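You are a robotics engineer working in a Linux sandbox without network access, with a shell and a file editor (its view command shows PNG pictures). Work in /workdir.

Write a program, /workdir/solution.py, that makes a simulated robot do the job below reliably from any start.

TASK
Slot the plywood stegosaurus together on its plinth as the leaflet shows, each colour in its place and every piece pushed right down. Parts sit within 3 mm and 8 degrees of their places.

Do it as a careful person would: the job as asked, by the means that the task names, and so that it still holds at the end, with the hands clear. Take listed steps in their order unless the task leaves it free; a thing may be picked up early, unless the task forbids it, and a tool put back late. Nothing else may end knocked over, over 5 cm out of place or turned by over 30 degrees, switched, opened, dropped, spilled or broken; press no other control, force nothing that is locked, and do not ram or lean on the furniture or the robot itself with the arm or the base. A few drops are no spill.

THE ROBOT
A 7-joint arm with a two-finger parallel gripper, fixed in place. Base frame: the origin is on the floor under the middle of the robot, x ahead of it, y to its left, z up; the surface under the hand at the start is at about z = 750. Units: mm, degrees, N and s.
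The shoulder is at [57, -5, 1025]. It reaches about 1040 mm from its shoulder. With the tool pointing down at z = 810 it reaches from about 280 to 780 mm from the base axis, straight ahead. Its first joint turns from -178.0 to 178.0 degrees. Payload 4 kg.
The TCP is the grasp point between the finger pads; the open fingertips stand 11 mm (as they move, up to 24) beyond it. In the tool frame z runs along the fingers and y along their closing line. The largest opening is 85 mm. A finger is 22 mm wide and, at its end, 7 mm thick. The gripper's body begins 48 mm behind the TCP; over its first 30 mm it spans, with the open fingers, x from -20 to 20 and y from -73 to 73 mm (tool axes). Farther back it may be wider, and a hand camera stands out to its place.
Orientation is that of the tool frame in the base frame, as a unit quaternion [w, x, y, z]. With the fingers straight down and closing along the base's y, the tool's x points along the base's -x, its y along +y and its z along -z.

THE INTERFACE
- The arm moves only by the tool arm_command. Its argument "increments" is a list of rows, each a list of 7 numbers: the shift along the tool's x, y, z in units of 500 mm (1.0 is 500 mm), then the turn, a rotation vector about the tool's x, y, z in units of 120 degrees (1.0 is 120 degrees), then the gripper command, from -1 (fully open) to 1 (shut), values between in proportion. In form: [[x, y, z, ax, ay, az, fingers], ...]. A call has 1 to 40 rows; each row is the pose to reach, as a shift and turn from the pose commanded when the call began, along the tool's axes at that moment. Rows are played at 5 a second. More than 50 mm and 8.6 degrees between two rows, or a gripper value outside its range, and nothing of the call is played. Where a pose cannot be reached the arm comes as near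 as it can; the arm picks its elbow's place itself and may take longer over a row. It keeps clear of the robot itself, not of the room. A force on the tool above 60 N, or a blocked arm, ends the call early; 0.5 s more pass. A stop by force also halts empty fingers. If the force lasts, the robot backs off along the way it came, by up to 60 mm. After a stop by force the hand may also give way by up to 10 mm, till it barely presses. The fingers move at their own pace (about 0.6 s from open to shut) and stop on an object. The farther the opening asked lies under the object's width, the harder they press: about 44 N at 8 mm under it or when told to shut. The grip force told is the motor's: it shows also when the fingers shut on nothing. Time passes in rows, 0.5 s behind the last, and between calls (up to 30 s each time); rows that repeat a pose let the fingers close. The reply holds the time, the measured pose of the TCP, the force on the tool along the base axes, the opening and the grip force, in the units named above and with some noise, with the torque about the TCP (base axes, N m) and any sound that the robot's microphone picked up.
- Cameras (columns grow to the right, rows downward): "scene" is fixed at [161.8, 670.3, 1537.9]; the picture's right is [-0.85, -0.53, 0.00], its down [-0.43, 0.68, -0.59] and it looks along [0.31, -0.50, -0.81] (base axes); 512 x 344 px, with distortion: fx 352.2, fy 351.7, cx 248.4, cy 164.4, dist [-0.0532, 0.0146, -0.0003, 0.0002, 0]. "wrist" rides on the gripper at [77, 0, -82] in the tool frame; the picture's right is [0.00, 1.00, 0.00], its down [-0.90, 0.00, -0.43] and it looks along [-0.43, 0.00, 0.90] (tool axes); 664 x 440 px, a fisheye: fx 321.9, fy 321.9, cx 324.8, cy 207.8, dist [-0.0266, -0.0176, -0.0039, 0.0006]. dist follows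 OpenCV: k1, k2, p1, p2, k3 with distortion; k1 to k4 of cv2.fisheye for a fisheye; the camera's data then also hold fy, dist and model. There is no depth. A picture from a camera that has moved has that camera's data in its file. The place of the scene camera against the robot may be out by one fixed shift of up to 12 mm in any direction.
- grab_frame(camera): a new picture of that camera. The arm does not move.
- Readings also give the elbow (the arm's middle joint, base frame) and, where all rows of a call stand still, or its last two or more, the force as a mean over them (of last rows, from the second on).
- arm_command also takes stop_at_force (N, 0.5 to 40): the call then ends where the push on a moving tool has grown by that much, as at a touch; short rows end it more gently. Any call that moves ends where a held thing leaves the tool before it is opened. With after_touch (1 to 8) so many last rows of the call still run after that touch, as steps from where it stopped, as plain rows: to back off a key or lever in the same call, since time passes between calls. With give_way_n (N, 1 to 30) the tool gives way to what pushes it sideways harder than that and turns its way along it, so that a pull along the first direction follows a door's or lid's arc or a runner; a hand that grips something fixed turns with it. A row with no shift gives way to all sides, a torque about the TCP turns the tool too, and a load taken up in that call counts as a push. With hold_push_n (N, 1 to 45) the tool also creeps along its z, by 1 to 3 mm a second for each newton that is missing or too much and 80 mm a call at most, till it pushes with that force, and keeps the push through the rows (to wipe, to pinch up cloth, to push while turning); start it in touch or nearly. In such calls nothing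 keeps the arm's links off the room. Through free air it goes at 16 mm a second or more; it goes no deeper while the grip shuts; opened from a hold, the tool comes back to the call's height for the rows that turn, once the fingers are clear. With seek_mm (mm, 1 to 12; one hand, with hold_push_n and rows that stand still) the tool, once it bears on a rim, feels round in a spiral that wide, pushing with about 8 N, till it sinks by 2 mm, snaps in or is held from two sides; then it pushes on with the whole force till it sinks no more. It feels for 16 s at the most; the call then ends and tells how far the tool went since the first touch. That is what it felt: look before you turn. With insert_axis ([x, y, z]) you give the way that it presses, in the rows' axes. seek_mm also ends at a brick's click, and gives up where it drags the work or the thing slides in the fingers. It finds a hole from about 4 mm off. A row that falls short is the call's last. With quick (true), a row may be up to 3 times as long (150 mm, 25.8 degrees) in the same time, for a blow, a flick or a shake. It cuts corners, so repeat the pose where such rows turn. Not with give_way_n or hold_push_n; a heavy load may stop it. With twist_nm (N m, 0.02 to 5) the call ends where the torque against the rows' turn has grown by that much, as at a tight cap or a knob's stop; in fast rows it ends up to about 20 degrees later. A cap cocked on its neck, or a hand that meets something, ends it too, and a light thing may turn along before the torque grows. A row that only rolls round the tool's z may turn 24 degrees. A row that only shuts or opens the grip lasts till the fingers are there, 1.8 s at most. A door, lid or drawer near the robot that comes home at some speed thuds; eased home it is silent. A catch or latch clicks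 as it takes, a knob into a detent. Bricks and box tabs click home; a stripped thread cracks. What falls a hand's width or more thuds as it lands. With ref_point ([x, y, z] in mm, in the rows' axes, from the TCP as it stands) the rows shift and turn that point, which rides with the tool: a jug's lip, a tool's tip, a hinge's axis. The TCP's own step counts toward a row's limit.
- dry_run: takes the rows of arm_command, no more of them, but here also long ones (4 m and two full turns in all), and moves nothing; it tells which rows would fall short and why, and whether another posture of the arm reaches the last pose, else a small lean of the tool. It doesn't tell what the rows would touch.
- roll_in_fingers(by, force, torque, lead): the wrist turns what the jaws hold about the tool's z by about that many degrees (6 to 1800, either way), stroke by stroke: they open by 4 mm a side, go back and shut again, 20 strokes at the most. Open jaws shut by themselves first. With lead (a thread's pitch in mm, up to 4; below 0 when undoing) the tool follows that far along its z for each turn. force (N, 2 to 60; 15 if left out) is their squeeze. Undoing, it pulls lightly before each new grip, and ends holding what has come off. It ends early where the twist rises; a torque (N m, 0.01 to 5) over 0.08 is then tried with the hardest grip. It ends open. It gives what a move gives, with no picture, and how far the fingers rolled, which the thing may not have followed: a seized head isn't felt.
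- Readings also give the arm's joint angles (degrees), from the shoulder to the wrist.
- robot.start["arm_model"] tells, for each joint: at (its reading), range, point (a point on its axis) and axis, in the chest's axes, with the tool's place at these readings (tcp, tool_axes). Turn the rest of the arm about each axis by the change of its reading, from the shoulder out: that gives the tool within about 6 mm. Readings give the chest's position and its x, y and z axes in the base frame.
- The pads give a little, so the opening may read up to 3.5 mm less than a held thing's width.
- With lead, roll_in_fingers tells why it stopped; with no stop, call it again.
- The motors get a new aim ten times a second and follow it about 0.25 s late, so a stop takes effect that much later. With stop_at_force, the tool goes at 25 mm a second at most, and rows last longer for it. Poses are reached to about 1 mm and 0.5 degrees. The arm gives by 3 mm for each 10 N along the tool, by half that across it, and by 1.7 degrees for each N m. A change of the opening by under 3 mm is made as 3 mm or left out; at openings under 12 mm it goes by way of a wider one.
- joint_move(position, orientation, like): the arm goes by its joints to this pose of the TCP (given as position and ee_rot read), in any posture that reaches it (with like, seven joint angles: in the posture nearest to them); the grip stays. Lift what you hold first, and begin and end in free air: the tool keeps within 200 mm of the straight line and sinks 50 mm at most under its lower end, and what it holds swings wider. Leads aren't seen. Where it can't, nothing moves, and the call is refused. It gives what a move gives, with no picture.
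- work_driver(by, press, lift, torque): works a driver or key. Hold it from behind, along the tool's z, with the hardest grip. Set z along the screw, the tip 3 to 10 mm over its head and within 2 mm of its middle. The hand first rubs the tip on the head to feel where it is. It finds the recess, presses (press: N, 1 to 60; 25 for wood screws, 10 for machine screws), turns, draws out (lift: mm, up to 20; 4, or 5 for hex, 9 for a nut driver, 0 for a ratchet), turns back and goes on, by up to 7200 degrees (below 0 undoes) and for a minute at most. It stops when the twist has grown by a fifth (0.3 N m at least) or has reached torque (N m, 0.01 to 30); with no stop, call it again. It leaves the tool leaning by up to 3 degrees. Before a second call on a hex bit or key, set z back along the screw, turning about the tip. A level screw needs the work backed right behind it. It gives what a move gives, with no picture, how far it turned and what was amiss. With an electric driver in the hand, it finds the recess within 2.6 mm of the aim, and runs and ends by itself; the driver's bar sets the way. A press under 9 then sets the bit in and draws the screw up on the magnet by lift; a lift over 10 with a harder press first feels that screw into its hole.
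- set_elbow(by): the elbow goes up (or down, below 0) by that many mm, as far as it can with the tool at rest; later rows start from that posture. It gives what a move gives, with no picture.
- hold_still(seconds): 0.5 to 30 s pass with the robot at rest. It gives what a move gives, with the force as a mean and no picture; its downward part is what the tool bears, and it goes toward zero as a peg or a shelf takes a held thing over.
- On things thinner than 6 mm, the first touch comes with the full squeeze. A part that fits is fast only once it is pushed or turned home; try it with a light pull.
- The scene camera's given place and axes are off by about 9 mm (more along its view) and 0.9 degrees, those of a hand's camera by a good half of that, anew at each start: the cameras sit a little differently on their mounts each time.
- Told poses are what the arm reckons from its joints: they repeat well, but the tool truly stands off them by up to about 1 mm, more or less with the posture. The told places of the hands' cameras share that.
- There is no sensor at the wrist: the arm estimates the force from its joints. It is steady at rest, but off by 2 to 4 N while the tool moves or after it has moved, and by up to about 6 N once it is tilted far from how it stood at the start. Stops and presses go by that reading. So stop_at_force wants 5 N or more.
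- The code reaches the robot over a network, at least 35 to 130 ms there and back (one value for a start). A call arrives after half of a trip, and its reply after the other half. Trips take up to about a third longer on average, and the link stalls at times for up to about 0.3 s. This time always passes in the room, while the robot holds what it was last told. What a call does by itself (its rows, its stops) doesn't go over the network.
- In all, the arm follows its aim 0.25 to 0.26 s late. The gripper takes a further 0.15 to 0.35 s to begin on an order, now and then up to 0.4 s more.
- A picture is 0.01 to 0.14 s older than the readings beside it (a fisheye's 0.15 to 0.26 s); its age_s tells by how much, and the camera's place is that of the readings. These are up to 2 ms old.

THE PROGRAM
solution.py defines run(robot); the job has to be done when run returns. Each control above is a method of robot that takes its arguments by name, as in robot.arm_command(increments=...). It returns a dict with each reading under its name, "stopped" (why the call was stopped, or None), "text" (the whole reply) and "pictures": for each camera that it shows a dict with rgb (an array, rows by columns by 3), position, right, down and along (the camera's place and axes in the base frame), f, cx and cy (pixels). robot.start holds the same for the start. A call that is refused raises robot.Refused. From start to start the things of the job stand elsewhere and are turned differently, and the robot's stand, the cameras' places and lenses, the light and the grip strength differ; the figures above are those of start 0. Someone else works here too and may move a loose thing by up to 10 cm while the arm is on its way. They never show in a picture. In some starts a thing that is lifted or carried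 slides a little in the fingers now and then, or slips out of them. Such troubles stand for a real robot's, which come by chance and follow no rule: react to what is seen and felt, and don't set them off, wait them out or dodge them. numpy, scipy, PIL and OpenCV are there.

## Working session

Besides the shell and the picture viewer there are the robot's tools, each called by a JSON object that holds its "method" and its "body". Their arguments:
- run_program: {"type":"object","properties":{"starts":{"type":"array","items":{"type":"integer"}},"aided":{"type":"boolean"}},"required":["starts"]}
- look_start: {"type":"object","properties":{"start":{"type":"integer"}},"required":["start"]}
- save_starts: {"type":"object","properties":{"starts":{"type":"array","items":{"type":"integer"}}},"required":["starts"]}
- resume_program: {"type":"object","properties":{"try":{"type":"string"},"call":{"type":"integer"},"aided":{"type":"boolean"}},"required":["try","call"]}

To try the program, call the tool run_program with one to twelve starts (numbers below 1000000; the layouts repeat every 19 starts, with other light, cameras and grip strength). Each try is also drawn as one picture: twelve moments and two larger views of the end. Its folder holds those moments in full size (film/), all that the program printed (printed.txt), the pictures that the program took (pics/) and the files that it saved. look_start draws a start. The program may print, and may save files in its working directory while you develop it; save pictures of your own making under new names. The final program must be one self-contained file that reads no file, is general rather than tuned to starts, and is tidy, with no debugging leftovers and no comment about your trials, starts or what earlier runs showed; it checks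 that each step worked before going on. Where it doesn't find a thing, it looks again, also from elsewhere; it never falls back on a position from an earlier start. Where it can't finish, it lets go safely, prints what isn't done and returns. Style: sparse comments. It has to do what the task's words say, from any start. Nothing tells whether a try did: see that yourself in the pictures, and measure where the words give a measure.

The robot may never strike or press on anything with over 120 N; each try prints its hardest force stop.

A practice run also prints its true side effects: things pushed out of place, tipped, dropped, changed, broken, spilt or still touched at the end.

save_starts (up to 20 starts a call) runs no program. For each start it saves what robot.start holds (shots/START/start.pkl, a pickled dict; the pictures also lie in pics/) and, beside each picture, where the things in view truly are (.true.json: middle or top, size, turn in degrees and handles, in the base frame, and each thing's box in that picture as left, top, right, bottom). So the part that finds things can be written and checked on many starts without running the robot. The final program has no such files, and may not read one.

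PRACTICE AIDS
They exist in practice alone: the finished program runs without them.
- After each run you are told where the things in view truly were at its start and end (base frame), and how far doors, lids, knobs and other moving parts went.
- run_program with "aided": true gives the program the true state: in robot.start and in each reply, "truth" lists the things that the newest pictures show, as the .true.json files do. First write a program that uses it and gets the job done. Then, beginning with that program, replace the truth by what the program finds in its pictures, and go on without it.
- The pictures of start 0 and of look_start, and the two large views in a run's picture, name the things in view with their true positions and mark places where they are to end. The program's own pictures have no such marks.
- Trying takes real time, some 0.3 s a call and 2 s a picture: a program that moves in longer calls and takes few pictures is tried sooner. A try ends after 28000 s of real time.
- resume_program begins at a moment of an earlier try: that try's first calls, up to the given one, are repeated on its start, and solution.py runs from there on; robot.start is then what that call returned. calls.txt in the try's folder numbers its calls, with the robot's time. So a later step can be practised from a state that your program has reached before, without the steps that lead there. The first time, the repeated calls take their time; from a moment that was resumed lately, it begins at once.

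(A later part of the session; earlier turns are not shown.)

```bash
cd /workdir; ls; wc -l src/*.py dev/*.py; cat build.sh; cat src/d_plan.py
```

```text
build.sh
dev
old
pics
runs
shots
solution.py
src
src_011
start0
v
   211 src/a_geom.py
   508 src/b_see.py
   162 src/c_arm.py
   265 src/d_plan.py
   427 src/e_job.py
    60 dev/cal0.py
    27 dev/cam.py
    23 dev/colstat.py
    21 dev/hooks.py
    48 dev/lib.py
    46 dev/mini.py
    28 dev/outl.py
    10 dev/show.py
    12 dev/t1.py
    23 dev/t2.py
    18 dev/t_aim.py
    35 dev/t_case.py
    11 dev/t_end.py
    13 dev/t_grey.py
    22 dev/t_grip.py
    10 dev/t_hold.py
    11 dev/t_leaf.py
    18 dev/t_neck.py
    35 dev/t_plan.py
    16 dev/t_slide.py
    30 dev/t_survey.py
     6 dev/t_tail.py
     4 dev/x_cases.py
    25 dev/x_drop.py
    36 dev/x_head.py
    26 dev/x_resume.py
    15 dev/x_survey.py
    43 dev/x_sysid.py
  2245 total
cd /workdir && cat src/*.py dev/hooks.py "$@" > solution.py && python -c "import solution" && rm -rf __pycache__


# ---------------------------------------------------------------- planning

APPROACH = 50.0
HOVER = 20.0
LIFT = 24.0
GAPE = 10.0
HALF_TURN = pose(axes=turn(z=180))


def box_gap(points, low, high):
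    out = np.maximum(low - points, points - high)
    return (norm(np.maximum(out, 0)) + np.minimum(out.max(-1), 0)).min(initial=30.0)


def upward(line):
    """The direction nearest to straight up that is square to the line."""
    up = UP - line * line[2]
    return up / norm(up)


def backed(T, by):
    """The tool drawn back upward in the plane of its pads."""
    return shifted(T, by * upward(T[:3, 1]))


class Room:
    """What the hand and its load have to keep clear of."""

    def __init__(self, things, board, kin):
        self.things, self.board, self.kin = things, board, kin
        self.points = np.vstack([np.zeros((0, 3))] + [apply(t.at(), t.shape.skin) for t in things])

    def off_board(self, points):
        return (np.abs(apply(inv(self.board), points)[..., :2]) - BOARD_HALF).max(-1)

    def height(self, points):
        return (points[..., 2] - np.where(self.off_board(points) < 5, BOARD_Z, TABLE_Z)).min()

    def hand_height(self, T, opening):
        boxes = hand_boxes(opening)
        return self.height(apply(T, np.where(CORNERS[:, None], boxes[:, 1], boxes[:, 0])))

    def gap_round(self, shape, T):
        return box_gap(apply(inv(T), self.points), shape.low, shape.high)

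    def clearance(self, T, opening, held=None):
        boxes = hand_boxes(opening)
        local = apply(inv(T), self.points)
        near = local[((local > boxes[:, 0].min(0) - 30) & (local < boxes[:, 1].max(0) + 30)).all(1)]
        gap = min(box_gap(near[:, None], boxes[:, 0], boxes[:, 1]), self.hand_height(T, opening))
        if held:
            gap = min(gap, self.gap_round(held.shape, T @ held.T), self.height(apply(T @ held.T, held.shape.corners)))
        return gap

    def clear(self, way, margin, opening, held, ends):
        """Whether the way keeps the margin, or as much of it as it can near the ends."""
        gaps = [(T[:3, 3], self.clearance(T, opening, held)) for T in ends]
        return all(self.clearance(T, opening, held) + 1.5
                   > min(margin, *(gap + 0.2 * norm(T[:3, 3] - place) for place, gap in gaps)) for T in paced(way, 15))

    def exit(self, T, opening, held=None):
        """The pose to go to from T in order to rise freely, or None."""
        across = T[:3, 1] * [1, 1, 0]
        asides = [np.zeros(3)] + [turn(z=a) @ across * d for d in (50, 100) for a in (90, 270, 0, 180)]
        for margin, aside in product((7, 3.5), asides):
            S = shifted(T, aside)
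            if self.clear([T, S, self.kin.raised(S, BOARD_Z + 240)], margin, opening, held, [T]):
                if not aside.any() or self.kin.posture(S) is not None:
                    return S
        return None

    def route(self, A, B, opening, held=None):
        """The lowest clear way from A to B, as stretches to be run one after another."""
        exits = [self.exit(T, opening, held) for T in (A, B)]
        for height in np.arange(min(A[2, 3], B[2, 3]), 1160, 15) if all(S is not None for S in exits) else ():
            a, b = (self.kin.raised(S, height) for S in exits)
            across = self.kin.sweep(a, b)
            if across and self.clear(across, HOVER, opening, held, (A, B)):
                stretches = [A, exits[0]], [exits[0], a], across, [b, exits[1]], [exits[1], B]
                return [way for way in stretches if norm(offset(way[0], way[-1])) > 0.01]
        raise Trouble("no clear way")

    def strain(self, T, width, rise):
        """What speaks against gripping at this pose and rising from it; inf where it can't be done."""
        gap = self.clearance(T, width + GAPE)
        if gap < 0.7 or self.kin.spare_reach(shifted(T, UP * rise)) < 6:
            return np.inf
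        gap = min(gap, *(self.clearance(backed(T, rise * share), width + GAPE) for share in (0.3, 0.6, 1)))
        q = self.kin.posture(T)
        if gap < 0.7 or q is None or abs(q[6]) > 160 or self.clearance(T, width + 3) < 0.3:
            return np.inf
        return max(3.5 - gap, 0) + max(abs(q[6]) - 115, 0) / 12 + max(abs(q[5]) - 95, 0) / 4

    def vantage(self, point, azimuth, distance):
        """A clear tool pose that shows the point aslant from that side, or None."""
        for farther in (0, 35, 70, 110):
            eye = point + (distance + farther) * turn(z=azimuth) @ turn(y=38) @ UP
            options = []
            for yaw in (90, 180, 270):
                R = turn(z=azimuth) @ turn(y=15) @ facing(yaw, 15)
                T = pose(eye - R @ CAMERA_PLACE, R)
                q = self.kin.posture(T) if min(self.clearance(T, opening) for opening in (19, 85)) > 25 else None
                if q is not None and abs(q[6]) < 150 and abs(q[5]) < 102:
                    options.append((abs(q[6]) + 60 * (yaw == 180), T))
            if options:
                return min(options, key=lambda o: o[0])[1]
        return None

    def vantages(self, points, face, distance, but=None):
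        """Tool poses that show the points, each from a side unlike those before."""
        point, sides = points.mean(0), {}
        for azimuth in range(0, 360, 30):
            ray = turn(z=azimuth) @ turn(y=38) @ UP
            seen = unblocked(points, point + distance * ray, [t for t in self.things if t is not but]).mean()
            sides[azimuth] = (seen + 0.05) * (1 + abs(ray @ face)) * (1 - 0.1 * ray[0])
        while sides:
            azimuth = max(sides, key=sides.get)
            del sides[azimuth]
            T = self.vantage(point, azimuth, distance)
            if T is not None:
                yield T
                sides = {a: worth * (0.2 + abs(np.sin(np.radians(a - azimuth) / 2))) for a, worth in sides.items()}

    def free_spots(self, near):
        """Places on the board with room about them, well within reach."""
        grid = apply(self.board, np.mgrid[-330:331:55, -125:126:50, 0:1].reshape(3, -1).T)[:, :2]
        room = np.array([norm(self.points[:, :2] - spot).min() for spot in grid])
        worth = np.minimum(room, 100) - 0.08 * norm(grid - near[:2]) - 0.5 * np.maximum(abs(norm(grid) - 540) - 90, 0)
        return grid[np.argsort(-worth)[:6]]


def face_grip(shape, floor, side, lean):
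    """The tool's pose on an upright piece, with the pads on its faces."""
    R = facing(side, lean)
    tips = np.array([shape.centre[0] + 8 * R[0, 2], 0, floor + 11 * abs(R[2, 0])])
    return pose(tips - fingertip(2 * shape.half) * R[:, 2], R)


def seating_grip(T, seat, goal, now, then):
    """The best grip and half turn that take an upright piece from T to the goal, with their cost."""
    shape, best = seat.shape, (np.inf, None, None)
    flips = [np.eye(4)] + [HALF_TURN] * (shape not in (HEAD, BODY))
    for lean, side in product((0, 10, -10, 20, 30, -20, 40, -30, 50, -40), (0, 180)):
        # from the snout's side the camera sees little of the body
        cost = max(lean / 10, -lean / 7) + 9 * (shape is HEAD and side > 0)
        if cost < best[0] and T[2, 2] > 0.97:
            G = face_grip(shape, seat.floor, side, lean)
            taking = cost + now.strain(T @ G, 2 * shape.half, APPROACH)
            for flip in flips:
                if taking < best[0]:
                    total = taking + then.strain(goal @ flip @ G, 2 * shape.half, seat.travel + HOVER)
                    total += norm(rotvec(inv(T) @ goal @ flip)) / 400
                    best = min(best, (total, G, flip), key=lambda b: b[0])
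    return best


def pinches(shape, T):
    """Closing lines on the shape, each with the two patches that the pads would meet and how skew they lie."""
    y, up = np.array([0.0, shape.half, 0.0]), T[2, :3]
    flat, highest = shape.inner * [1, 0, 1], shape.band[(shape.band @ up).argmax()]
    for share in (0, 0.4, 0.8):
        patch = flat[np.argsort(norm(flat - shape.centre - share * (highest - shape.centre)))[:12]]
        yield y / shape.half, [patch + y, patch - y], 0.0
    edge = np.vstack([shape.band[::2] + share * y for share in np.linspace(-1, 1, 5)])
    lines = [turn(y=a)[:, 0] for a in (np.degrees(np.arctan2(up[0], up[2])), *range(0, 180, 15))]
    lines += [turn(z=a)[:, 0] @ T[:3, :3] for a in range(0, 180, 15) if 0.2 < abs(up[1]) < 0.98]
    for line in lines:
        reach = edge @ line
        if np.ptp(reach) < 77:
            ends = [edge[reach > reach.max() - 0.7], edge[reach < reach.min() + 0.7]]
            skew = norm(np.cross(ends[0][:, None] - ends[1], line)).min() / np.ptp(reach)
            if skew < 0.45:
                yield line, ends, skew


def loose_grips(shape, T, room):
    """Grips on a piece that lies anyhow, each as cost, tool pose on the piece and width; the best first."""
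    grips = []
    for line, patches, skew in pinches(shape, T):
        y = T[:3, :3] @ line
        if abs(y[2]) > 0.8:
            continue
        up = upward(y)
        frame = np.array([np.cross(y, up), y, up]).T
        width = (patches[0] @ line).max() - (patches[1] @ line).min()
        middle, tip = (patches[0].mean(0) + patches[1].mean(0)) / 2, fingertip(width)
        cost = norm(np.cross(middle - shape.centre, line)) / 20 + 2 * abs(y[2]) + width / 40 + 15 * skew
        for side, lean in product((0, 180), (0, -15, 15, -28, 30, 45, 62)):
            R = frame @ facing(side, lean)
            centred = pose(apply(T, middle) - R @ [np.clip(-lean / 2, -11, 11), 0, tip], R)
            spare = (room.hand_height(centred, width) - 0.9) / up[2]
            for aside, deep in product((0, -3, 3, -6, 6, -11, 11, -15, 15), {min(spare, 10), min(spare, 2)}):
                G = inv(T) @ shifted(centred, frame @ [aside, 0, -deep])
                on_pads = [apply(inv(G), patch) for patch in patches]
                depth = min(np.minimum(11 - np.abs(p[:, 0]), tip - p[:, 2]).max() for p in on_pads)
                if depth > 2.4:
                    grips.append((cost + 6 / (depth - 2) + abs(lean) / 40, G, width))
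    return sorted(grips, key=lambda g: g[0])


def placements(shape, grips, R, room, spots, taking=lambda G, width: 0):
    """Ways to set a piece down so turned with one of the grips: cost, place, grip and width; the best first."""
    rest, usable, found = resting(shape, R), {}, []
    for cost, G, width in grips:
        tool, kind = shifted(rest @ G, [*spots[0], 0]), G[:3, :3].round(2).tobytes()
        if len(usable) < 3 and kind not in usable and tool[2, 2] < -0.42:
            short = max(0.75 - room.hand_height(tool, width), 0)
            if short <= (10 if abs(R[2, 1]) > 0.2 else 0) and (abs(tool[2, 1]) < 0.1 or R[2, 2] < 0.99):
                cost += short / 3 + taking(G, width)
                if cost < np.inf:
                    usable[kind] = cost, shifted(rest, UP * short), G, width
    for (rank, spot), yaw, (cost, rest, G, width) in product(enumerate(spots), range(0, 360, 30), usable.values()):
        place = pose((*spot, 0), turn(z=yaw)) @ rest
        if room.gap_round(shape, place) > 15 and room.off_board(apply(place, shape.corners)).max() < -5:
            found.append((cost + rank / 4 + room.strain(place @ G, width, APPROACH), place, G, width))
    return sorted((f for f in found if f[0] < np.inf), key=lambda f: f[0])


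def regrasp(shape, T, room, spots, seating_cost, steps=2):
    """The next step toward standing a piece up for seating, as cost, place, grip and width: upright at once,
    else flat where it can be stood up from, else in the open and so aslant that it comes to lie flat."""
    def taking(G, width):
        load = Thing("load", shape, None, inv(G))
        load.on = HAND
        cost = room.strain(T @ G, width, LIFT)
        return cost if cost == np.inf or room.exit(backed(T @ G, LIFT), width + GAPE, load) is not None else np.inf

    grips = loose_grips(shape, T, room)
    best = (np.inf, None, None, None)
    for cost, place, G, width in placements(shape, grips, np.eye(3), room, spots, taking)[:30]:
        if cost < best[0]:
            best = min(best, (cost + seating_cost(place), place, G, width), key=lambda way: way[0])
    if best[0] > 13 and steps > 1:
        ways = [way for a in (90, -90) for way in placements(shape, grips, turn(x=a), room, spots, taking)]
        for way in sorted(ways, key=lambda way: way[0])[:24:3]:
            onward = [way[1][:2, 3], spots[0]]
            if way[0] < best[0] - 5 and regrasp(shape, way[1], room, onward, seating_cost, 1)[0] < best[0]:
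                return way
        if best[0] == np.inf:
            face = T[:3, 1] * np.copysign(1, T[2, 1])
            aslant = turn(*np.cross(face, UP) * max(35 - np.degrees(np.arcsin(face[2])), 0)) @ T[:3, :3]
            return (placements(shape, grips, aslant, room, spots, taking) + [best])[0]
    return best


def drag_way(shape, T, room):
    """Where to press shut fingertips on a hemmed-in piece and how far to draw it into the open, or None."""
    skin, centre = apply(T, shape.skin), apply(T, shape.centre)
    point = max(skin[np.argsort(norm((skin - centre)[:, :2]))[:12]], key=lambda p: p[2])

    def hindrance(pull):
        gaps = [room.gap_round(shape, shifted(T, pull * share)) for share in np.linspace(0.2, 1, 9)]
        return max(room.off_board(centre + pull) + 45, 0) - 5 * np.minimum(gaps, 0).sum() - gaps[-1]

    pulls = sorted((turn(z=a) @ [d, 0, 0] for a in range(0, 360, 15) for d in (50, 90)), key=hindrance)
    for pull, lean, yaw in product(pulls[:10], (0, 20, 40, -20, 55), range(0, 360, 30)):
        R = facing(yaw, lean)
        A = pose(point - R @ [np.clip(-lean / 2, -11, 11), 0, fingertip(0)], R)
        ends = [A, shifted(A, pull + UP * (BOARD_Z + 2 * shape.half - point[2]))]
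        if (all(room.strain(P, 0, LIFT) < 3 for P in ends) and room.clear(ends, 3, 0, None, ends)
                and room.exit(backed(A, LIFT), 0) is not None):
            return A, pull
    return None
```

```bash
cd /workdir; cat src/e_job.py
```

```text
# ---------------------------------------------------------------- the job

GRIP_PLAY = np.array([0.7, 0.3, 0.15, 0.2, 0.3, 0.2])
FINGER_PLAY = np.array([0, 0.6, 0, 0, 0, 0])
MATE_PLAY = np.array([1.5, 1.5, 1.0, 0.7, 0.7, 0.7])
SEAT_PLAY = np.array([1.5, 1.5, 1.5, 3.0, 3.0, 3.0])
CRUISE_Z = 1020.0
TOP = 90 * UP

# where to aim, along and across a piece, at each go; the plinth's slots and the head's have no lead-in across
NUDGES = [(0, 0), (1.5, 0), (-1.5, 0), (3, 0), (-3, 0), (0, 1.4), (0, -1.4)]
FINE_NUDGES = [(0, 0), (0, -0.4), (0, 0.4), (1.3, 0), (-1.3, 0), (0, -0.9), (0, 0.9),
               (1.3, 0.5), (-1.3, -0.5), (1.3, -0.5), (-1.3, 0.5)]

SINKING = np.interp(range(39), [0, 4, 12, 27], [0.9, 0.5, 0.5, 0])
WIGGLE = [np.interp(i, [0, 4, 30, 36], [0, 1, 1, 0])
          * np.array([np.sin(0.8 * i), np.cos(0.8 * i), 0, 0, 1.5 * np.sin(1.1 * i), 2 * np.cos(1.1 * i)])
          for i in range(1, 40)]

# the camera's place from the plinth and its height, then the hand's yaw and lean
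STATIONS = [([0, 20, 1110], 270, 10), ([0, -20, 1110], 90, 10), ([20, -240, 1060], 180, 20),
            ([-60, 0, 1100], 180, 45), ([20, 240, 1060], 180, 20)]
FAR_STATIONS = [([-120, 380, 1100], 180, 15), ([80, 330, 1100], 225, 25), ([-140, 130, 1100], 180, 15),
                ([100, 0, 1130], 180, 25), ([-140, -130, 1100], 180, 15), ([80, -330, 1100], 135, 25),
                ([-120, -380, 1100], 180, 15)]


class Job:
    def __init__(self, robot):
        self.arm = Arm(robot)
        self.seats = leaflet_steps()
        self.plinth = Thing("plinth", PLINTH, "wood")
        self.pieces = [Thing(seat.name, seat.shape, seat.colour) for seat in self.seats]
        self.body, self.head = self.pieces[2], self.pieces[-1]
        self.fixtures, self.cleats, self.board = [], [], np.eye(4)
        self.held = self.first_view = self.first_grip = None
        self.width = 0.0

    def known(self, *but):
        return [t for t in [self.plinth] + self.fixtures + self.pieces if t.T is not None and t not in but]

    def room(self, *but, finished=False):
        model = [Thing(s.name, s.shape, s.colour, self.goal(s)) for s in self.seats[:-1] if finished]
        return Room(self.known(self.held, *but) + self.cleats + model, self.board, self.arm.kin)

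    def area(self, near, span):
        """The ground within span of near, as far as it lies on or by the board."""
        corners = apply(self.board, np.c_[(2 * CORNERS[:, :2] - 1) * (BOARD_HALF + 130), np.zeros(8)])[:, :2]
        near = np.clip(near[:2], corners.min(0), corners.max(0))
        return np.clip([near - span, near + span], corners.min(0), corners.max(0))

    def mate(self, seat):
        return self.body if seat.mate == "body" else self.plinth

    def goal(self, seat):
        return self.plinth.T @ (self.seats[2].T if seat.mate == "body" else np.eye(4)) @ seat.T

    # -- getting about

    def follow(self, T):
        arm = self.arm
        for way in self.room().route(arm.aim, T, arm.opening, self.held):
            if not arm.play(paced(way, 30 if self.held else 40) + [way[-1]]):
                raise Trouble(f"stopped on the way: {arm.stopped or 'out of reach'}")

    def move(self, T, opening=None):
        """Goes there by a clear way. An empty hand flies high up where the elbow has strayed."""
        arm = self.arm
        if opening and opening < arm.opening - 3:
            arm.set_fingers(opening)
        if not self.held and (abs(arm.joints[2]) > 12 or arm.kin.posture(arm.aim) is None):
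            with suppress(Trouble):
                self.follow(arm.kin.raised(arm.aim, CRUISE_Z))
            if arm.tool[2, 3] > CRUISE_Z - 35:
                arm.swing(arm.kin.raised(T, CRUISE_Z))
        self.follow(T)
        if opening and abs(opening - arm.opening) > 1.5:
            arm.set_fingers(opening)
        else:
            arm.play([T] * 3)

    def looks(self, poses):
        """Pictures from those of the poses that the arm gets to."""
        for T in poses:
            try:
                self.move(T, 85)
            except Trouble as trouble:
                log("  look skipped", trouble)
                continue
            yield self.arm.look()

    def overview(self, stations, centre=None):
        centre = self.plinth.T[:3, 3] if centre is None else centre
        poses = [pose(centre * [1, 1, 0] + place - facing(yaw, lean) @ CAMERA_PLACE, facing(yaw, lean))
                 for place, yaw, lean in stations]
        return self.looks(self.arm.kin.eased(T) for T in poses)

    def looks_at(self, thing, count, distance=175):
        T, shape = thing.at(), thing.shape
        points = apply(T, shape.points[::len(shape.points) // 60])
        return islice(self.looks(self.room().vantages(points, T[:3, 1], max(distance, 1.7 * shape.radius), thing)), count)

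    # -- finding things

    def find_plinth(self):
        """Finds the plinth, and by it how the camera sits on its mount; gives the views."""
        arm, plinth = self.arm, self.plinth
        for view in self.overview([([x, y, 1140], 180, 20) for x, y in ((560, 230), (520, 0), (480, 430), (450, -200))],
                                  np.zeros(3)):
            places = [search([view], plinth, [], arm.tool[:3, 3])]
            if places[0] is not None:
                break
        else:
            raise Trouble("no plinth in sight")
        views, seeing = [view], [view]
        for view in self.overview(STATIONS, places[0][:3, 3]):
            views.append(view)
            T = search([view], plinth, [], places[0][:3, 3]) if len(places) < 3 else None
            if T is not None:
                seeing.append(view)
                places.append(T)
        plinth.T = shift_mount(seeing, places)
        fit(views, {plinth: sliding(plinth.T)}, [], (8, 6, 4, 2.5), calibrate=True)
        return views

    def survey(self):
        views, plinth = self.find_plinth(), self.plinth
        self.fixtures, self.board = find_leaflet(views, plinth), plinth.T @ pose((0, 40, 0))
        for _ in range(2):
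            for piece in sorted(self.pieces, key=lambda p: -p.shape.radius):
                if piece.T is None:
                    piece.T = search(views, piece, self.known(), plinth.middle(), self.area(plinth.middle(), 600))
                    if piece.T is not None and piece.shape is not HEAD and piece.T[2, 2] > 0.9:
                        self.fixtures.append(Thing("stand", LONG_STAND if piece is self.body else STAND, None, piece.T))
            fit(views, {t: sliding(t.T) for t in self.known(*self.fixtures)}, self.known(), (3, 2, 1.5), calibrate=True)
        self.cleats = [Thing("cleat", CLEAT, None, plinth.T @ pose((x, y, 0))) for x in (-80, 80) for y in (-37, 37)]
        log("survey", offset(np.eye(4), self.arm.camera.mount), "missing", [p.name for p in self.pieces if p.T is None]); show(self)

    def inspect(self, piece):
        """Makes sure of a piece's pose from close by and from several sides."""
        middle, views = piece.middle(), list(self.looks_at(piece, 3))
        area = self.area(middle, 50 + piece.shape.radius)
        piece.T = search(views, piece, self.known(piece), middle, area, lodged=True) if views else None
        log("  inspect", piece.name, None if piece.T is None else (piece.middle(), piece.T[2, :3])); show(self)
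        return piece.T is not None

    def hunt(self, piece, near):
        """Looks for a piece round about near, then all over the board and beyond."""
        piece.on = piece.T = None
        ground = np.mgrid[-60:61:20, -60:61:20, 0:1].reshape(3, -1).T + [*near[:2], BOARD_Z + 20]
        for views, span in ((islice(self.looks(self.room().vantages(ground, np.zeros(3), 270)), 4), 200),
                            (self.overview(STATIONS), 500), (self.overview(FAR_STATIONS), 1000)):
            views = list(views)
            piece.T = search(views, piece, self.known(), near, self.area(near, span), lodged=True) if views else None
            log("  hunt", piece.name, span, None if piece.T is None else (piece.middle(), piece.T[2, :3])); show(self)
            if piece.T is not None and self.inspect(piece):
                return
        raise Trouble(f"can't find the {piece.name}")

    def sits(self, seat, piece, view):
        """Whether the view shows the piece right down in the seat."""
        mate, others = self.mate(seat), self.known(piece)
        home = mate.T
        fit([view], {mate: MATE_PLAY}, others)
        wanted = mate.T @ seat.T
        share, T = tried([view], piece, others, wanted, SEAT_PLAY)
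        mate.T = home
        miss = offset(wanted @ pose(seat.shape.centre), T @ pose(seat.shape.centre))
        log("  sits", seat.name, "%.2f" % share, miss); show(self)
        return share > 0.55 and norm(miss[:3]) < 2.3 and norm(miss[3:]) < 7

    def confirm(self, seat, piece):
        """Takes the piece for seated and looks whether it is."""
        seat.piece = piece
        piece.on, piece.T = (None, self.goal(seat)) if piece is self.body else (self.mate(seat), seat.T)
        if not any(self.sits(seat, piece, view) for view in self.looks_at(piece, 3)):
            seat.piece = None
            self.hunt(piece, piece.middle())

    # -- handling

    def check_hold(self):
        if abs(self.arm.opening - self.width) > 3.6:
            raise Trouble("nothing in the fingers")

    def pick(self, piece, G, width):
        arm = self.arm
        T = piece.T @ G
        free = self.room().clear([backed(T, LIFT), backed(T, 2 * APPROACH)], 3, width + GAPE, None, [T])
        height = APPROACH if free else LIFT
        self.move(backed(T, height), width + GAPE)
        before = piece.T
        share, piece.T = tried([arm.look()], piece, self.known(piece), piece.T, sliding(piece.T, 2, 3))
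        log("  pick", piece.name, offset(before, piece.T), "agree %.2f" % share); show(self)
        if share < 0.45:
            raise Trouble(f"the {piece.name} is not where it was")
        T = piece.T @ G
        arm.settle(backed(T, height), 0.6)
        if not arm.go(T, pace=8, rest=2, stop_at_force=9) and norm(arm.tool[:3, 3] - T[:3, 3]) > 2:
            raise Trouble(f"touched something on the way down to the {piece.name}")
        miss = offset(arm.tool, T) * [1, 0, 1, 0, 1, 0]
        arm.set_fingers(0)
        self.width = width
        self.check_hold()
        piece.on, piece.T, self.held = HAND, step(miss) @ inv(G), piece
        self.first_view = arm.look()
        fit([self.first_view], {piece: GRIP_PLAY}, self.known())
        log("  grip", offset(step(miss) @ inv(G), piece.T)); show(self)
        self.first_grip = piece.T
        if not arm.go(backed(T, LIFT), pace=8):
            raise Trouble(f"could not lift the {piece.name}")

    def sight(self, seat):
        """Measures in one picture how the held piece has slid and where its mate is, which it gives."""
        self.check_hold()
        piece, mate, view = self.held, self.mate(seat), self.arm.look()
        piece.T = self.first_grip
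        slid = slide(self.first_view, view, piece, self.known())
        piece.T = shifted(piece.T, -view.tool[2, :3] * slid * (slid > 1))
        home = mate.T
        before = piece.T
        fit([view], {mate: MATE_PLAY, piece: FINGER_PLAY}, self.known())
        share = agreement([view], [p for p in self.pieces if p.on is mate], self.known())
        log("  sight slid", slid, "side %.2f" % offset(before, piece.T)[1], "mate", offset(home, mate.T), "%.2f" % share); show(self)
        found, mate.T = mate.T, home
        return found, share

    def wiggle_on(self, seat, mate, share, above):
        """The least rub on the neck or tail tips the body unfelt, so wiggles the piece on and looks whether it did."""
        arm = self.arm
        for top, bottom in ((seat.catch + 1, seat.catch - 7), (seat.catch - 7, 0)):
            way = [above(bottom + (top - bottom) * rest, sway) for rest, sway in zip(SINKING, WIGGLE)]
            arm.play(paced([arm.aim, way[0]], 5) + way)
            after, still = self.sight(seat)
            if still < 0.6 * share or norm(apply(after, TOP) - apply(mate, TOP)) > 2.8:
                log("  tipped", bottom)
                return False
        return True

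    def insert(self, seat, flip):
        arm, piece = self.arm, self.held
        mate, nudge = self.mate(seat).T, (0, 0)

        def above(height, sway=np.zeros(6)):
            return shifted(mate @ seat.T @ pose((*nudge, 0)) @ step(sway) @ flip @ inv(piece.T), UP * height)

        self.move(above(seat.travel + HOVER))
        mate, _ = self.sight(seat)
        for nudge in FINE_NUDGES if seat.shape in (LEG, HEAD) else NUDGES:
            arm.settle(above(seat.travel + 4))
            mate, share = self.sight(seat)
            arm.settle(above(seat.travel + 4))
            if seat.overhangs:
                level = self.wiggle_on(seat, mate, share, above)
            else:
                arm.go(above(-2.5), pace=3, rest=2, stop_at_force=6)
                arm.play([arm.aim] * 2)
                self.sight(seat)
                level = True
            left = arm.tool[2, 3] - above(0)[2, 3]
            log("  left %.1f" % left, "tipped" * int(not level), nudge, arm.force)
            if level and left < 0.6 * seat.catch:
                # the joints are loose, so swing the body back in line with the plinth
                skew = above(0)[:3, 3]
                mate, nudge = mate @ step([0, 0, 0, 0, 0, offset(mate, self.mate(seat).T)[5]]), (0, 0)
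                arm.go(shifted(arm.aim, above(0)[:3, 3] - skew), pace=1, rest=2)
                return self.let_go(seat.travel + HOVER)
            arm.go(shifted(arm.aim, UP * max(seat.travel + 5 - left, 4)), pace=4)
        raise Trouble(f"the {piece.name} won't go in")

    def let_go(self, rise):
        arm, piece = self.arm, self.held
        piece.on, piece.T, self.held = None, arm.tool @ piece.T, None
        arm.set_fingers(self.width + GAPE)
        arm.go(backed(arm.aim, rise), pace=8)

    def put_down(self, place):
        arm, piece = self.arm, self.held
        T = place @ inv(piece.T)
        self.move(shifted(T, UP * HOVER))
        for force in (6, 10):
            self.check_hold()
            if arm.tool[2, 3] - T[2, 3] > 2:
                arm.go(shifted(T, UP * -2), pace=3, rest=2, stop_at_force=force)
        log("  put down", offset(T, arm.tool), arm.force)
        self.let_go(APPROACH)

    def drag(self, piece):
        arm, way = self.arm, drag_way(piece.shape, piece.T, self.room(piece))
        if way is None:
            raise Trouble(f"can't get at the {piece.name}")
        T, pull = way
        log("DRAG", piece.name, pull, np.degrees(np.arcsin(T[2, 0])))
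        self.move(backed(T, LIFT), 1)
        arm.go(shifted(T, UP * -3), pace=3, stop_at_force=6)
        arm.go(shifted(arm.aim, pull), pace=3, hold_push_n=9)
        arm.go(backed(arm.aim, APPROACH), pace=8, rest=3)
        arm.aim, piece.T = arm.tool, shifted(piece.T, pull)

    def free_hand(self):
        """Sets down what the fingers hold, opens them and draws back."""
        arm, piece = self.arm, self.held
        if piece and abs(arm.opening - self.width) < 3.6:
            room, grips = self.room(), [(0, inv(piece.T), self.width)]
            spots = room.free_spots(arm.tool[:3, 3])
            ways = (way for a in (0, 90, -90) for way in placements(piece.shape, grips, turn(x=a), room, spots))
            for way in islice(ways, 3):
                with suppress(Trouble):
                    return self.put_down(way[1])
        if piece:
            return self.let_go(APPROACH)
        if arm.fingers == 1:
            arm.set_fingers(max(arm.opening, self.width) + GAPE)
        arm.go(backed(arm.aim, APPROACH), pace=8)

    # -- the steps

    def seating(self, piece, T, seat, finished=False):
        room = self.room(piece, finished=finished)
        return seating_grip(T, seat, self.goal(seat), room, room)

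    def prepare(self, piece, seat, finished=False):
        """Turns and moves a piece till it stands upright where it can be taken for its seat."""
        for _ in range(4):
            now = self.seating(piece, piece.T, seat, finished)[0]
            if now < 8:
                return
            room = self.room(piece)
            cost, place, G, width = regrasp(piece.shape, piece.T, room, room.free_spots(piece.middle()),
                                            lambda T: self.seating(piece, T, seat, finished)[0])
            if now < np.inf and (place is None or now < self.seating(piece, place, seat, finished)[0] + 3):
                return
            if place is None:
                self.drag(piece)
            else:
                log("REGRASP", piece.name, "%.1f" % cost, "width %.1f" % width, "to", place[:2, 3], place[2, :3], "lean", np.degrees(np.arcsin([(piece.T @ G)[2, 0], (place @ G)[2, 0]])))
                self.pick(piece, G, width)
                self.put_down(place)
            near = piece.middle()
            if not self.inspect(piece):
                self.hunt(piece, near)

    def fill(self, seat, piece):
        self.prepare(piece, seat)
        cost, G, flip = self.seating(piece, piece.T, seat)
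        if G is None:
            raise Trouble(f"can't get hold of the {piece.name}")
        log("SEAT", seat.name, "cost %.1f" % cost, "lean %.0f" % np.degrees(np.arcsin(G[2, 0])))
        self.pick(piece, G, 2 * piece.shape.half)
        self.insert(seat, flip)
        self.confirm(seat, piece)

    def recover(self, piece, seat):
        """Finds out where a piece is after something has gone wrong with it."""
        self.free_hand()
        near = self.arm.tool[:3, 3] if piece.T is None else piece.middle()
        if norm(near[:2] - self.goal(seat)[:2, 3]) < 30 and (seat.mate == "plinth" or self.seats[2].piece):
            self.confirm(seat, piece)
        else:
            self.hunt(piece, near)

    def persist(self, piece, seat, action, done):
        """Repeats the action, looking afresh after each mishap."""
        for _ in range(6):
            try:
                if piece.T is None:
                    self.hunt(piece, self.plinth.middle())
                action()
            except Trouble as trouble:
                print(f"{seat.name}: {trouble}")
                log("TROUBLE", seat.name, trouble)
                self.recover(piece, seat)
            if done():
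                return
        raise Trouble(f"gave up on the {seat.name}")

    def complete(self, seat):
        used = [s.piece for s in self.seats]
        alike = [p for p in self.pieces if (p.shape, p.colour) == (seat.shape, seat.colour) and p not in used]
        piece = max(alike, key=lambda p: -1 if p.T is None else norm(p.middle()[:2]))
        self.persist(piece, seat, lambda: self.fill(seat, piece), lambda: seat.piece)

    def work(self):
        self.survey()
        for piece in self.pieces:
            if piece.T is None or (piece is self.head and not self.inspect(piece)):
                self.hunt(piece, self.plinth.middle())
        # the body's neck may come to stand over the loose head
        self.persist(self.head, self.seats[-1], lambda: self.prepare(self.head, self.seats[-1], True), lambda: True)
        for _ in range(3):
            if self.left():
                for seat in self.left():
                    self.complete(seat)
                self.audit()

    def left(self):
        return [seat for seat in self.seats if not seat.piece]

    def audit(self):
        """Looks over the finished model for pieces that have shifted or come off since they were set."""
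        views = list(self.looks_at(self.body, 3))
        for seat in self.seats:
            if not any(self.sits(seat, seat.piece, view) for view in views):
                log("AUDIT doubts", seat.name)
                if seat.mate == "body" and seat.shape not in (BIG_RIB, SMALL_RIB):
                    self.confirm(seat, seat.piece)
                elif not any(self.sits(seat, seat.piece, view) for view in self.looks_at(seat.piece, 3)):
                    print(f"can't see that the {seat.name} is still right down")

    def withdraw(self):
        if self.arm.fingers == 1:
            self.free_hand()
        self.move(self.arm.kin.raised(self.arm.aim, CRUISE_Z), 85)


def run(robot):
    job = Job(robot)
    for stage in (job.work, job.withdraw):
        try:
            stage()
        except (Trouble, robot.Refused) as trouble:
            print(f"stopping: {trouble}")
            log("STOP", trouble)
    left = ", ".join(seat.name for seat in job.left())
    print(f"not done: {left}" if left else "all pieces are seated")
```

```bash
cd /workdir; cat src/a_geom.py src/c_arm.py
```

```text
"""Slots the plywood stegosaurus together on its plinth, guided by the hand camera."""
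from contextlib import suppress
from itertools import chain, islice, product

import cv2
import numpy as np
from scipy import ndimage
from scipy.spatial.transform import Rotation

UP = np.array([0.0, 0.0, 1.0])
TABLE_Z = 750.0
BOARD_Z = 759.0
LATTICE = np.mgrid[0:1:4j, 0:1:4j, 0:1:4j].reshape(3, -1).T
CORNERS = np.mgrid[0:2, 0:2, 0:2].reshape(3, -1).T
RANDOM = np.random.default_rng(0)


# ---------------------------------------------------------------- poses

def turn(x=0.0, y=0.0, z=0.0):
    return Rotation.from_rotvec([x, y, z], degrees=True).as_matrix()


def pose(place=(0, 0, 0), axes=np.eye(3)):
    T = np.eye(4)
    T[:3, :3], T[:3, 3] = axes, place
    return T


def inv(T):
    return pose(-T[:3, :3].T @ T[:3, 3], T[:3, :3].T)


def apply(T, points):
    return np.asarray(points, float) @ T[:3, :3].T + T[:3, 3]


def shifted(T, by):
    return pose(T[:3, 3] + by, T[:3, :3])


def rotvec(R):
    return Rotation.from_matrix(R[:3, :3]).as_rotvec(degrees=True)


def offset(A, B):
    """Shift and turn that take A to B, in A's axes."""
    D = inv(A) @ B
    return np.r_[D[:3, 3], rotvec(D)]


def step(d):
    return pose(d[:3], turn(*d[3:6]))


def heading(T):
    return np.degrees(np.arctan2(T[1, 0], T[0, 0]))


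def norm(v):
    return np.linalg.norm(v, axis=-1)


def crossing(points, ray, low, high):
    """The shares of each ray at which it enters and leaves a box."""
    ray = np.where(np.abs(ray) < 1e-9, 1e-9, ray)
    t1, t2 = (low - points) / ray, (high - points) / ray
    return np.maximum(np.minimum(t1, t2).max(1), 0), np.minimum(np.maximum(t1, t2).min(1), 1)


# ---------------------------------------------------------------- the kit

class Shape:
    """An outline in x and z, drawn out along y."""

    def __init__(self, outline, thickness, rims=()):
        p = np.array(outline, float)
        if np.sum(p[:, 0] * np.roll(p[:, 1], -1) - p[:, 1] * np.roll(p[:, 0], -1)) < 0:
            p = p[::-1]
        self.outline, self.half = p, thickness / 2
        self.low = np.array([p[:, 0].min(), -self.half, p[:, 1].min()])
        self.high = np.array([p[:, 0].max(), self.half, p[:, 1].max()])
        self.middle = (self.low + self.high) / 2
        self.radius = norm(self.high - self.middle)
        moments = cv2.moments(p.astype(np.float32))
        self.centre = np.array([moments["m10"], 0, moments["m01"]]) / moments["m00"]
        a = np.insert(p, 1, 0.0, axis=1)
        b = np.roll(a, -1, axis=0)
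        out = np.cross(b - a, [0, -1, 0]) / norm(b - a)[:, None]
        y = np.array([0.0, 1.0, 0.0])
        self.corners = np.vstack([a + y * self.half, a - y * self.half])
        edges = [(a[i] + s * y * self.half, b[i] + s * y * self.half, s * y, out[i])
                 for i in range(len(a)) for s in (-1, 1)]
        edges += [(a[i] - y * self.half, a[i] + y * self.half, out[i - 1], out[i]) for i in range(len(a))]
        edges += [(np.array(u, float), np.array(v, float), n, n) for u, v, n in rims]
        rows = []
        for u, v, n1, n2 in edges:
            length = norm(v - u)
            count = int((length - 1) / np.clip(self.radius / 50, 1.5, 8))
            for t in (np.arange(count) + 1) / (count + 1):
                rows.append([u + (v - u) * t, (v - u) / length, n1, n2])
        self.points, self.along, self.face1, self.face2 = np.array(rows or np.zeros((0, 4, 3))).transpose(1, 0, 2)
        spread = RANDOM.uniform(self.low, self.high, (600, 3))
        self.inner = spread[self.covers(spread[:, ::2])]
        counts = (2 * norm(b - a)).astype(int) + 2
        self.band = np.vstack([np.linspace(u, v, n) for u, v, n in zip(a, b, counts)])
        self.band_out = np.repeat(out, counts, axis=0)
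        gap = np.clip(self.radius / 25, 3, 12)
        ring = np.vstack([np.linspace(u, v, int(norm(v - u) / gap) + 1, endpoint=False) for u, v in zip(a, b)])
        face = np.mgrid[self.low[0]:self.high[0]:gap, 0:1, self.low[2]:self.high[2]:gap].reshape(3, -1).T
        face = face[self.covers(face[:, ::2])]
        self.skin = np.vstack([ring + y * s for s in np.linspace(-self.half, self.half, int(thickness / gap) + 2)]
                              + [face - y * self.half, face + y * self.half])

    def covers(self, xz):
        a, b = self.outline, np.roll(self.outline, -1, axis=0)
        x, z = xz[:, :1], xz[:, 1:]
        cut = a[:, 0] + (z - a[:, 1]) * (b[:, 0] - a[:, 0]) / (b[:, 1] - a[:, 1] + 1e-9)
        return (((a[:, 1] > z) != (b[:, 1] > z)) & (x < cut)).sum(1) % 2 == 1

    def blocks(self, points, eye):
        """Which of the lines from the points to the eye pass through the shape."""
        ray = eye - points
        enter, leave = crossing(points, ray, self.low, self.high)
        hit = enter < leave
        if hit.any() and len(self.outline) != 4:
            u = (points + ray * enter[:, None])[hit][:, ::2]
            d = (ray * (leave - enter)[:, None])[hit][:, None, ::2]
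            e = np.roll(self.outline, -1, axis=0) - self.outline
            w = self.outline - u[:, None]
            det = d[..., 0] * e[:, 1] - d[..., 1] * e[:, 0] + 1e-12
            s = (w[..., 0] * e[:, 1] - w[..., 1] * e[:, 0]) / det
            t = (w[..., 0] * d[..., 1] - w[..., 1] * d[..., 0]) / det
            hit[hit] = ((s > 0) & (s < 1) & (t > 0) & (t < 1)).any(1) | self.covers(u + d[:, 0] / 2)
        return hit


def box(x, y, z, rims=()):
    return Shape([(-x / 2, 0), (x / 2, 0), (x / 2, z), (-x / 2, z)], y, rims)


def mirrored(half):
    return half + [(-x, z) for x, z in half[::-1] if x]


def slot(x, mouth, floor):
    """A slot's corners, running anticlockwise round the outline."""
    s = np.sign(floor - mouth)
    side = [(4.8, mouth), (3.2, mouth + 1.6 * s), (3.2, floor)]
    return [(x - s * u, z) for u, z in side] + [(x + s * u, z) for u, z in side[::-1]]


def slotted(side, floor_below=None, floor_above=None):
    below = slot(0, 0, floor_below)[3:] if floor_below else []
    above = slot(0, side[-1][1], floor_above)[:3] if floor_above else []
    return Shape(mirrored(below + side + above), 6)


def rim(x, half_x, half_y, z, facing):
    c = [(x + a * half_x, b * half_y, z) for a, b in ((-1, -1), (1, -1), (1, 1), (-1, 1))]
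    return [(c[i - 1], c[i], facing * UP) for i in range(4)]


LEG = slotted([(0, 36), (7, 33.7), (11.7, 24), (13, 0), (28, 0), (29, 1.5), (29, 38), (25, 61.5), (14, 72)], None, 58)
BIG_RIB = slotted([(19.6, 0), (25.2, 6.4), (28, 19.2), (27, 39.7), (20.7, 55), (8.7, 64)], 18, 54)
SMALL_RIB = slotted([(14.7, 0), (20.2, 6.7), (23, 19), (22.2, 31.4), (16.2, 47), (8.8, 56)], 18, 46)
BIG_PLATE = slotted([(11, 0), (17.5, 18.5), (17.3, 28.7), (4, 50), (0, 52)], 10)
SMALL_PLATE = slotted([(11, 0), (17.5, 14.2), (17.4, 23.6), (4, 40.3), (0, 42)], 10)
TAIL = slotted([(10, 0), (18, 16), (27, 40), (27, 42), (14, 33), (11.5, 54), (10.5, 54), (5, 32), (0, 30)], 12)
BODY = Shape([(-168, 40), (-168, 36), (-140, 16), (-104, 10), (-70, 0)] + slot(-40, 0, 14) + slot(40, 0, 14)
             + [(76, 0), (142, 10), (142, 35), (141, 36), (127, 36), (126, 35), (126, 22), (119, 22), (107, 27),
                (88, 40), (72, 48)] + slot(60, 48.8, 36) + slot(20, 52, 36) + slot(-20, 51.8, 36)
             + slot(-60, 49, 36) + [(-70, 48.5), (-99, 39.5), (-116, 36.4)] + slot(-131, 36, 26.3)
             + [(-145, 36.3)], 6)
HEAD = Shape([(-15, 0), (34, 0), (38, 3), (38, 8), (34, 14), (20, 19), (8, 26), (-5.5, 26), (-12.5, 21.5),
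              (-15, 12)], 15, rim(0, 8.3, 3.3, 0, -1))
PLINTH = box(170, 84, 18, rim(-40, 3.3, 29.5, 18, 1) + rim(40, 3.3, 29.5, 18, 1))
CLEAT = box(28, 28, 11)
STAND = box(44, 19, 12)
LONG_STAND = box(126, 19, 12)
LEAFLET = Shape([(0, 0), (190, 0), (190, 270)], 640)
BOARD_HALF = np.array([400.0, 170.0])


class Seat:
    """A piece's place on the plinth or body. It slides down by travel and first meets its mate at catch;
    the fingertips may come down to floor, all in mm above the piece's foot."""

    def __init__(self, name, shape, colour, mate, x, z, yaw, travel, catch, floor):
        self.name, self.shape, self.colour, self.mate = name, shape, colour, mate
        self.T, self.travel, self.catch, self.floor = pose((x, 0, z), turn(z=yaw)), travel, catch, floor
        self.overhangs = abs(x) > 100
        self.piece = None


def leaflet_steps():
    return [
        Seat("front legs", LEG, "teal", "plinth", 40, 6, 90, 12, 12, 42),
        Seat("back legs", LEG, "teal", "plinth", -40, 6, 90, 12, 12, 42),
        Seat("body", BODY, "green", "plinth", 0, 50, 0, 28, 14, 20),
        Seat("yellow rib", SMALL_RIB, "yellow", "body", 60, 18, 90, 32, 18, 35),
        Seat("orange rib", BIG_RIB, "orange", "body", 20, 18, 90, 34, 18, 38),
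        Seat("red rib", BIG_RIB, "red", "body", -20, 18, 90, 34, 18, 38),
        Seat("purple rib", SMALL_RIB, "purple", "body", -60, 18, 90, 32, 18, 35),
        Seat("front pink plate", SMALL_PLATE, "pink", "body", 60, 54, 0, 20, 10, 23),
        Seat("front blue plate", BIG_PLATE, "blue", "body", 20, 62, 0, 20, 10, 24),
        Seat("back blue plate", BIG_PLATE, "blue", "body", -20, 62, 0, 20, 10, 24),
        Seat("back pink plate", SMALL_PLATE, "pink", "body", -60, 54, 0, 20, 10, 23),
        Seat("tail", TAIL, "white", "body", -131, 14, 90, 22, 12, 26),
        Seat("head", HEAD, "green", "body", 134, 22, 0, 14, 14, 4),
    ]


# ---------------------------------------------------------------- moving

DOWN = np.diag([-1.0, 1.0, -1.0])


class Trouble(Exception):
    """A step did not go as planned; the caller looks again and decides."""


class Kinematics:
    def __init__(self, start):
        model = start["arm_model"]
        self.chest = pose(start["chest position"], np.array(start["chest axes"], float).T)
        self.zero, self.limits = np.array(model["at"]), np.array(model["range"])
        self.points, self.axes = np.array(model["point"]), np.array(model["axis"])
        self.axes /= norm(self.axes)[:, None]
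        self.tool = pose(model["tcp"], Rotation.from_matrix(np.array(model["tool_axes"]).T).as_matrix())
        self.shoulder = apply(self.chest, [*self.points[0, :2], self.points[1, 2]])
        self.hand_length = norm(self.points[5] - model["tcp"])
        self.span = norm(self.points[3] - self.points[1]) + norm(self.points[5] - self.points[3])

    def forward(self, q):
        T, points, axes = self.chest, [], []
        turns = Rotation.from_rotvec(self.axes * (q - self.zero)[:, None], degrees=True).as_matrix()
        for p, a, R in zip(self.points, self.axes, turns):
            points.append(apply(T, p))
            axes.append(T[:3, :3] @ a)
            T = T @ pose(p - R @ p, R)
        return T @ self.tool, np.array(points), np.array(axes)

    def spare_reach(self, T):
        return self.span - norm(T[:3, 3] - self.hand_length * T[:3, 2] - self.shoulder)

    def posture(self, T):
        """Joint angles for the pose with the elbow up, or None."""
        if self.spare_reach(T) < 4:
            return None
        wrist = T[:3, 3] - self.hand_length * T[:3, 2] - self.shoulder
        swing = np.degrees(np.arctan2(wrist[1], wrist[0]))
        roll = np.degrees(np.arctan2(-T[0, 1], T[1, 1]))
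        q = np.array([swing, 35, 0, 80, 0, 65, (roll - swing) % 360 - 180])
        free = [0, 1, 3, 4, 5, 6]
        for _ in range(40):
            now, points, axes = self.forward(q)
            miss = np.r_[(T[:3, 3] - now[:3, 3]) / 300, np.radians(rotvec(T[:3, :3] @ now[:3, :3].T))]
            if norm(miss) < 2e-3:
                q = (q + 180) % 360 - 180
                return q if (q > self.limits[:, 0] + 6).all() and (q < self.limits[:, 1] - 6).all() else None
            J = np.hstack([np.cross(axes, now[:3, 3] - points) / 300, axes]).T[:, free]
            d = np.degrees(np.linalg.solve(J.T @ J + 1e-4 * np.eye(6), J.T @ miss))
            q[free] += d * min(1, 20 / np.abs(d).max())
        return None

    def eased(self, T):
        """A pose near T that the arm can take: drawn inward, or pointing farther out to spare the wrist."""
        out = (T[:3, 3] - self.shoulder) * [1, 1, 0]
        out /= norm(out)
        T = next((P for P in (shifted(T, -out * d) for d in range(0, 400, 4)) if self.spare_reach(P) > 8), T)
        leaning = (pose(T[:3, 3], turn(*np.cross(out, UP) * angle) @ T[:3, :3]) for angle in range(0, 50, 8))
        return next((P for P in leaning if self.posture(P) is not None), T)

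    def raised(self, T, z):
        return self.eased(shifted(T, UP * (z - T[2, 3]))) if z > T[2, 3] else T

    def sweep(self, A, B):
        """A way from A to B that the joints can follow, or None."""
        if norm(offset(A, B)) < 1:
            return [A, B]
        a, b = self.posture(A), self.posture(B)
        if a is None or b is None:
            return None
        if np.abs(b - a).max() < 12:
            return [A, B]
        return [A] + [self.forward(a + (b - a) * s)[0] for s in np.linspace(0, 1, 9)[1:-1]] + [B]


def facing(yaw, lean=0.0):
    """Tool axes: turned about the vertical, then leaning so that the camera rises."""
    return turn(z=yaw) @ DOWN @ turn(y=lean)


def paced(way, pace):
    """Poses along the way, about pace mm apart, with an easy start and end."""
    legs = [offset(A, B) for A, B in zip(way, way[1:])]
    cost = np.cumsum([0] + [max(norm(d[:3]) / pace, norm(d[3:]) / 7, 1e-6) for d in legs])
    count = int(np.ceil(cost[-1]))
    speed = np.r_[0.5, np.ones(count - 1), 0.5] if count > 2 else np.ones(count)
    marks = np.interp(np.cumsum(speed) / speed.sum() * cost[-1], cost, np.arange(len(way)))
    return [way[int(m)] @ step(legs[int(m)] * (m % 1)) for m in marks[:-1]] + [way[-1]]


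class Arm:
    """tool is the measured pose, aim the one last commanded."""

    def __init__(self, robot):
        self.robot, self.kin = robot, Kinematics(robot.start)
        self.camera, self.fingers = Camera(), -1.0
        self.take(robot.start)
        self.aim = self.tool

    def take(self, reply):
        w, x, y, z = reply["ee_rot"]
        self.tool = pose(reply["position"], Rotation.from_quat([x, y, z, w]).as_matrix())
        self.force = np.array(reply["contact_force"], float)
        self.opening, self.joints = reply["opening"], np.array(reply["joint angles"], float)
        self.stopped = reply["stopped"]
        note(self, reply)

    def play(self, poses, **options):
        """Goes through the poses; tells whether it got to the last."""
        while poses:
            steps = [offset(self.aim, T) for T in poses[:40]]
            far = [i for i, d in enumerate(steps) if norm(d[:3]) > 480 or norm(d[3:]) > 115]
            count = far[0] if far else len(steps)
            rows = [[float(v) for v in (*(d[:3] / 500), *(d[3:] / 120), self.fingers)] for d in steps[:count]]
            self.take(self.robot.arm_command(increments=rows, **options))
            self.aim, poses = poses[count - 1], poses[count:]
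            miss = offset(self.aim, self.tool)
            if self.stopped or norm(miss[:3]) > 5 or norm(miss[3:]) > 2:
                self.aim = self.tool
                return False
        return True

    def go(self, T, pace=35.0, rest=0, **options):
        return self.play(paced([self.aim, T], pace) + [T] * rest, **options)

    def settle(self, T, within=0.4):
        """The joints stick by some tenths of a millimetre, so come at the pose anew till it is met."""
        if norm(offset(self.aim, T)) > 0.05:
            self.go(T, pace=10, rest=3)
        for tries in range(9):
            miss = self.tool[:3, 3] - T[:3, 3]
            if norm(miss * [1, 1, 0.4]) < within * (1 + tries / 8):
                break
            self.aim = shifted(self.aim, 0.3 * miss)
            angle = RANDOM.uniform(0, 2 * np.pi)
            aside = shifted(T, [1.5 * np.cos(angle), 1.5 * np.sin(angle), 1.0])
            self.play([aside] * 2 + [T] * 4)

    def swing(self, T):
        """Goes there by the joints, ending with the elbow on top; tells whether it did."""
        like, quat = self.kin.posture(T), np.roll(Rotation.from_matrix(T[:3, :3]).as_quat(), 1)
        if like is None:
            return False
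        try:
            self.take(self.robot.joint_move(position=T[:3, 3].tolist(), orientation=quat.tolist(), like=like.tolist()))
        except self.robot.Refused:
            return False
        self.aim = self.tool if self.stopped else T
        return not self.stopped

    def set_fingers(self, opening):
        self.fingers = max(1 - 2 * opening / 85, -1.0)
        self.play([self.aim] * 3)

    def look(self):
        reply = self.robot.grab_frame(camera="wrist")
        view = View(reply["pictures"]["wrist"], self.camera, self.tool, self.opening)
        keep(view, self, reply)
        return view
```

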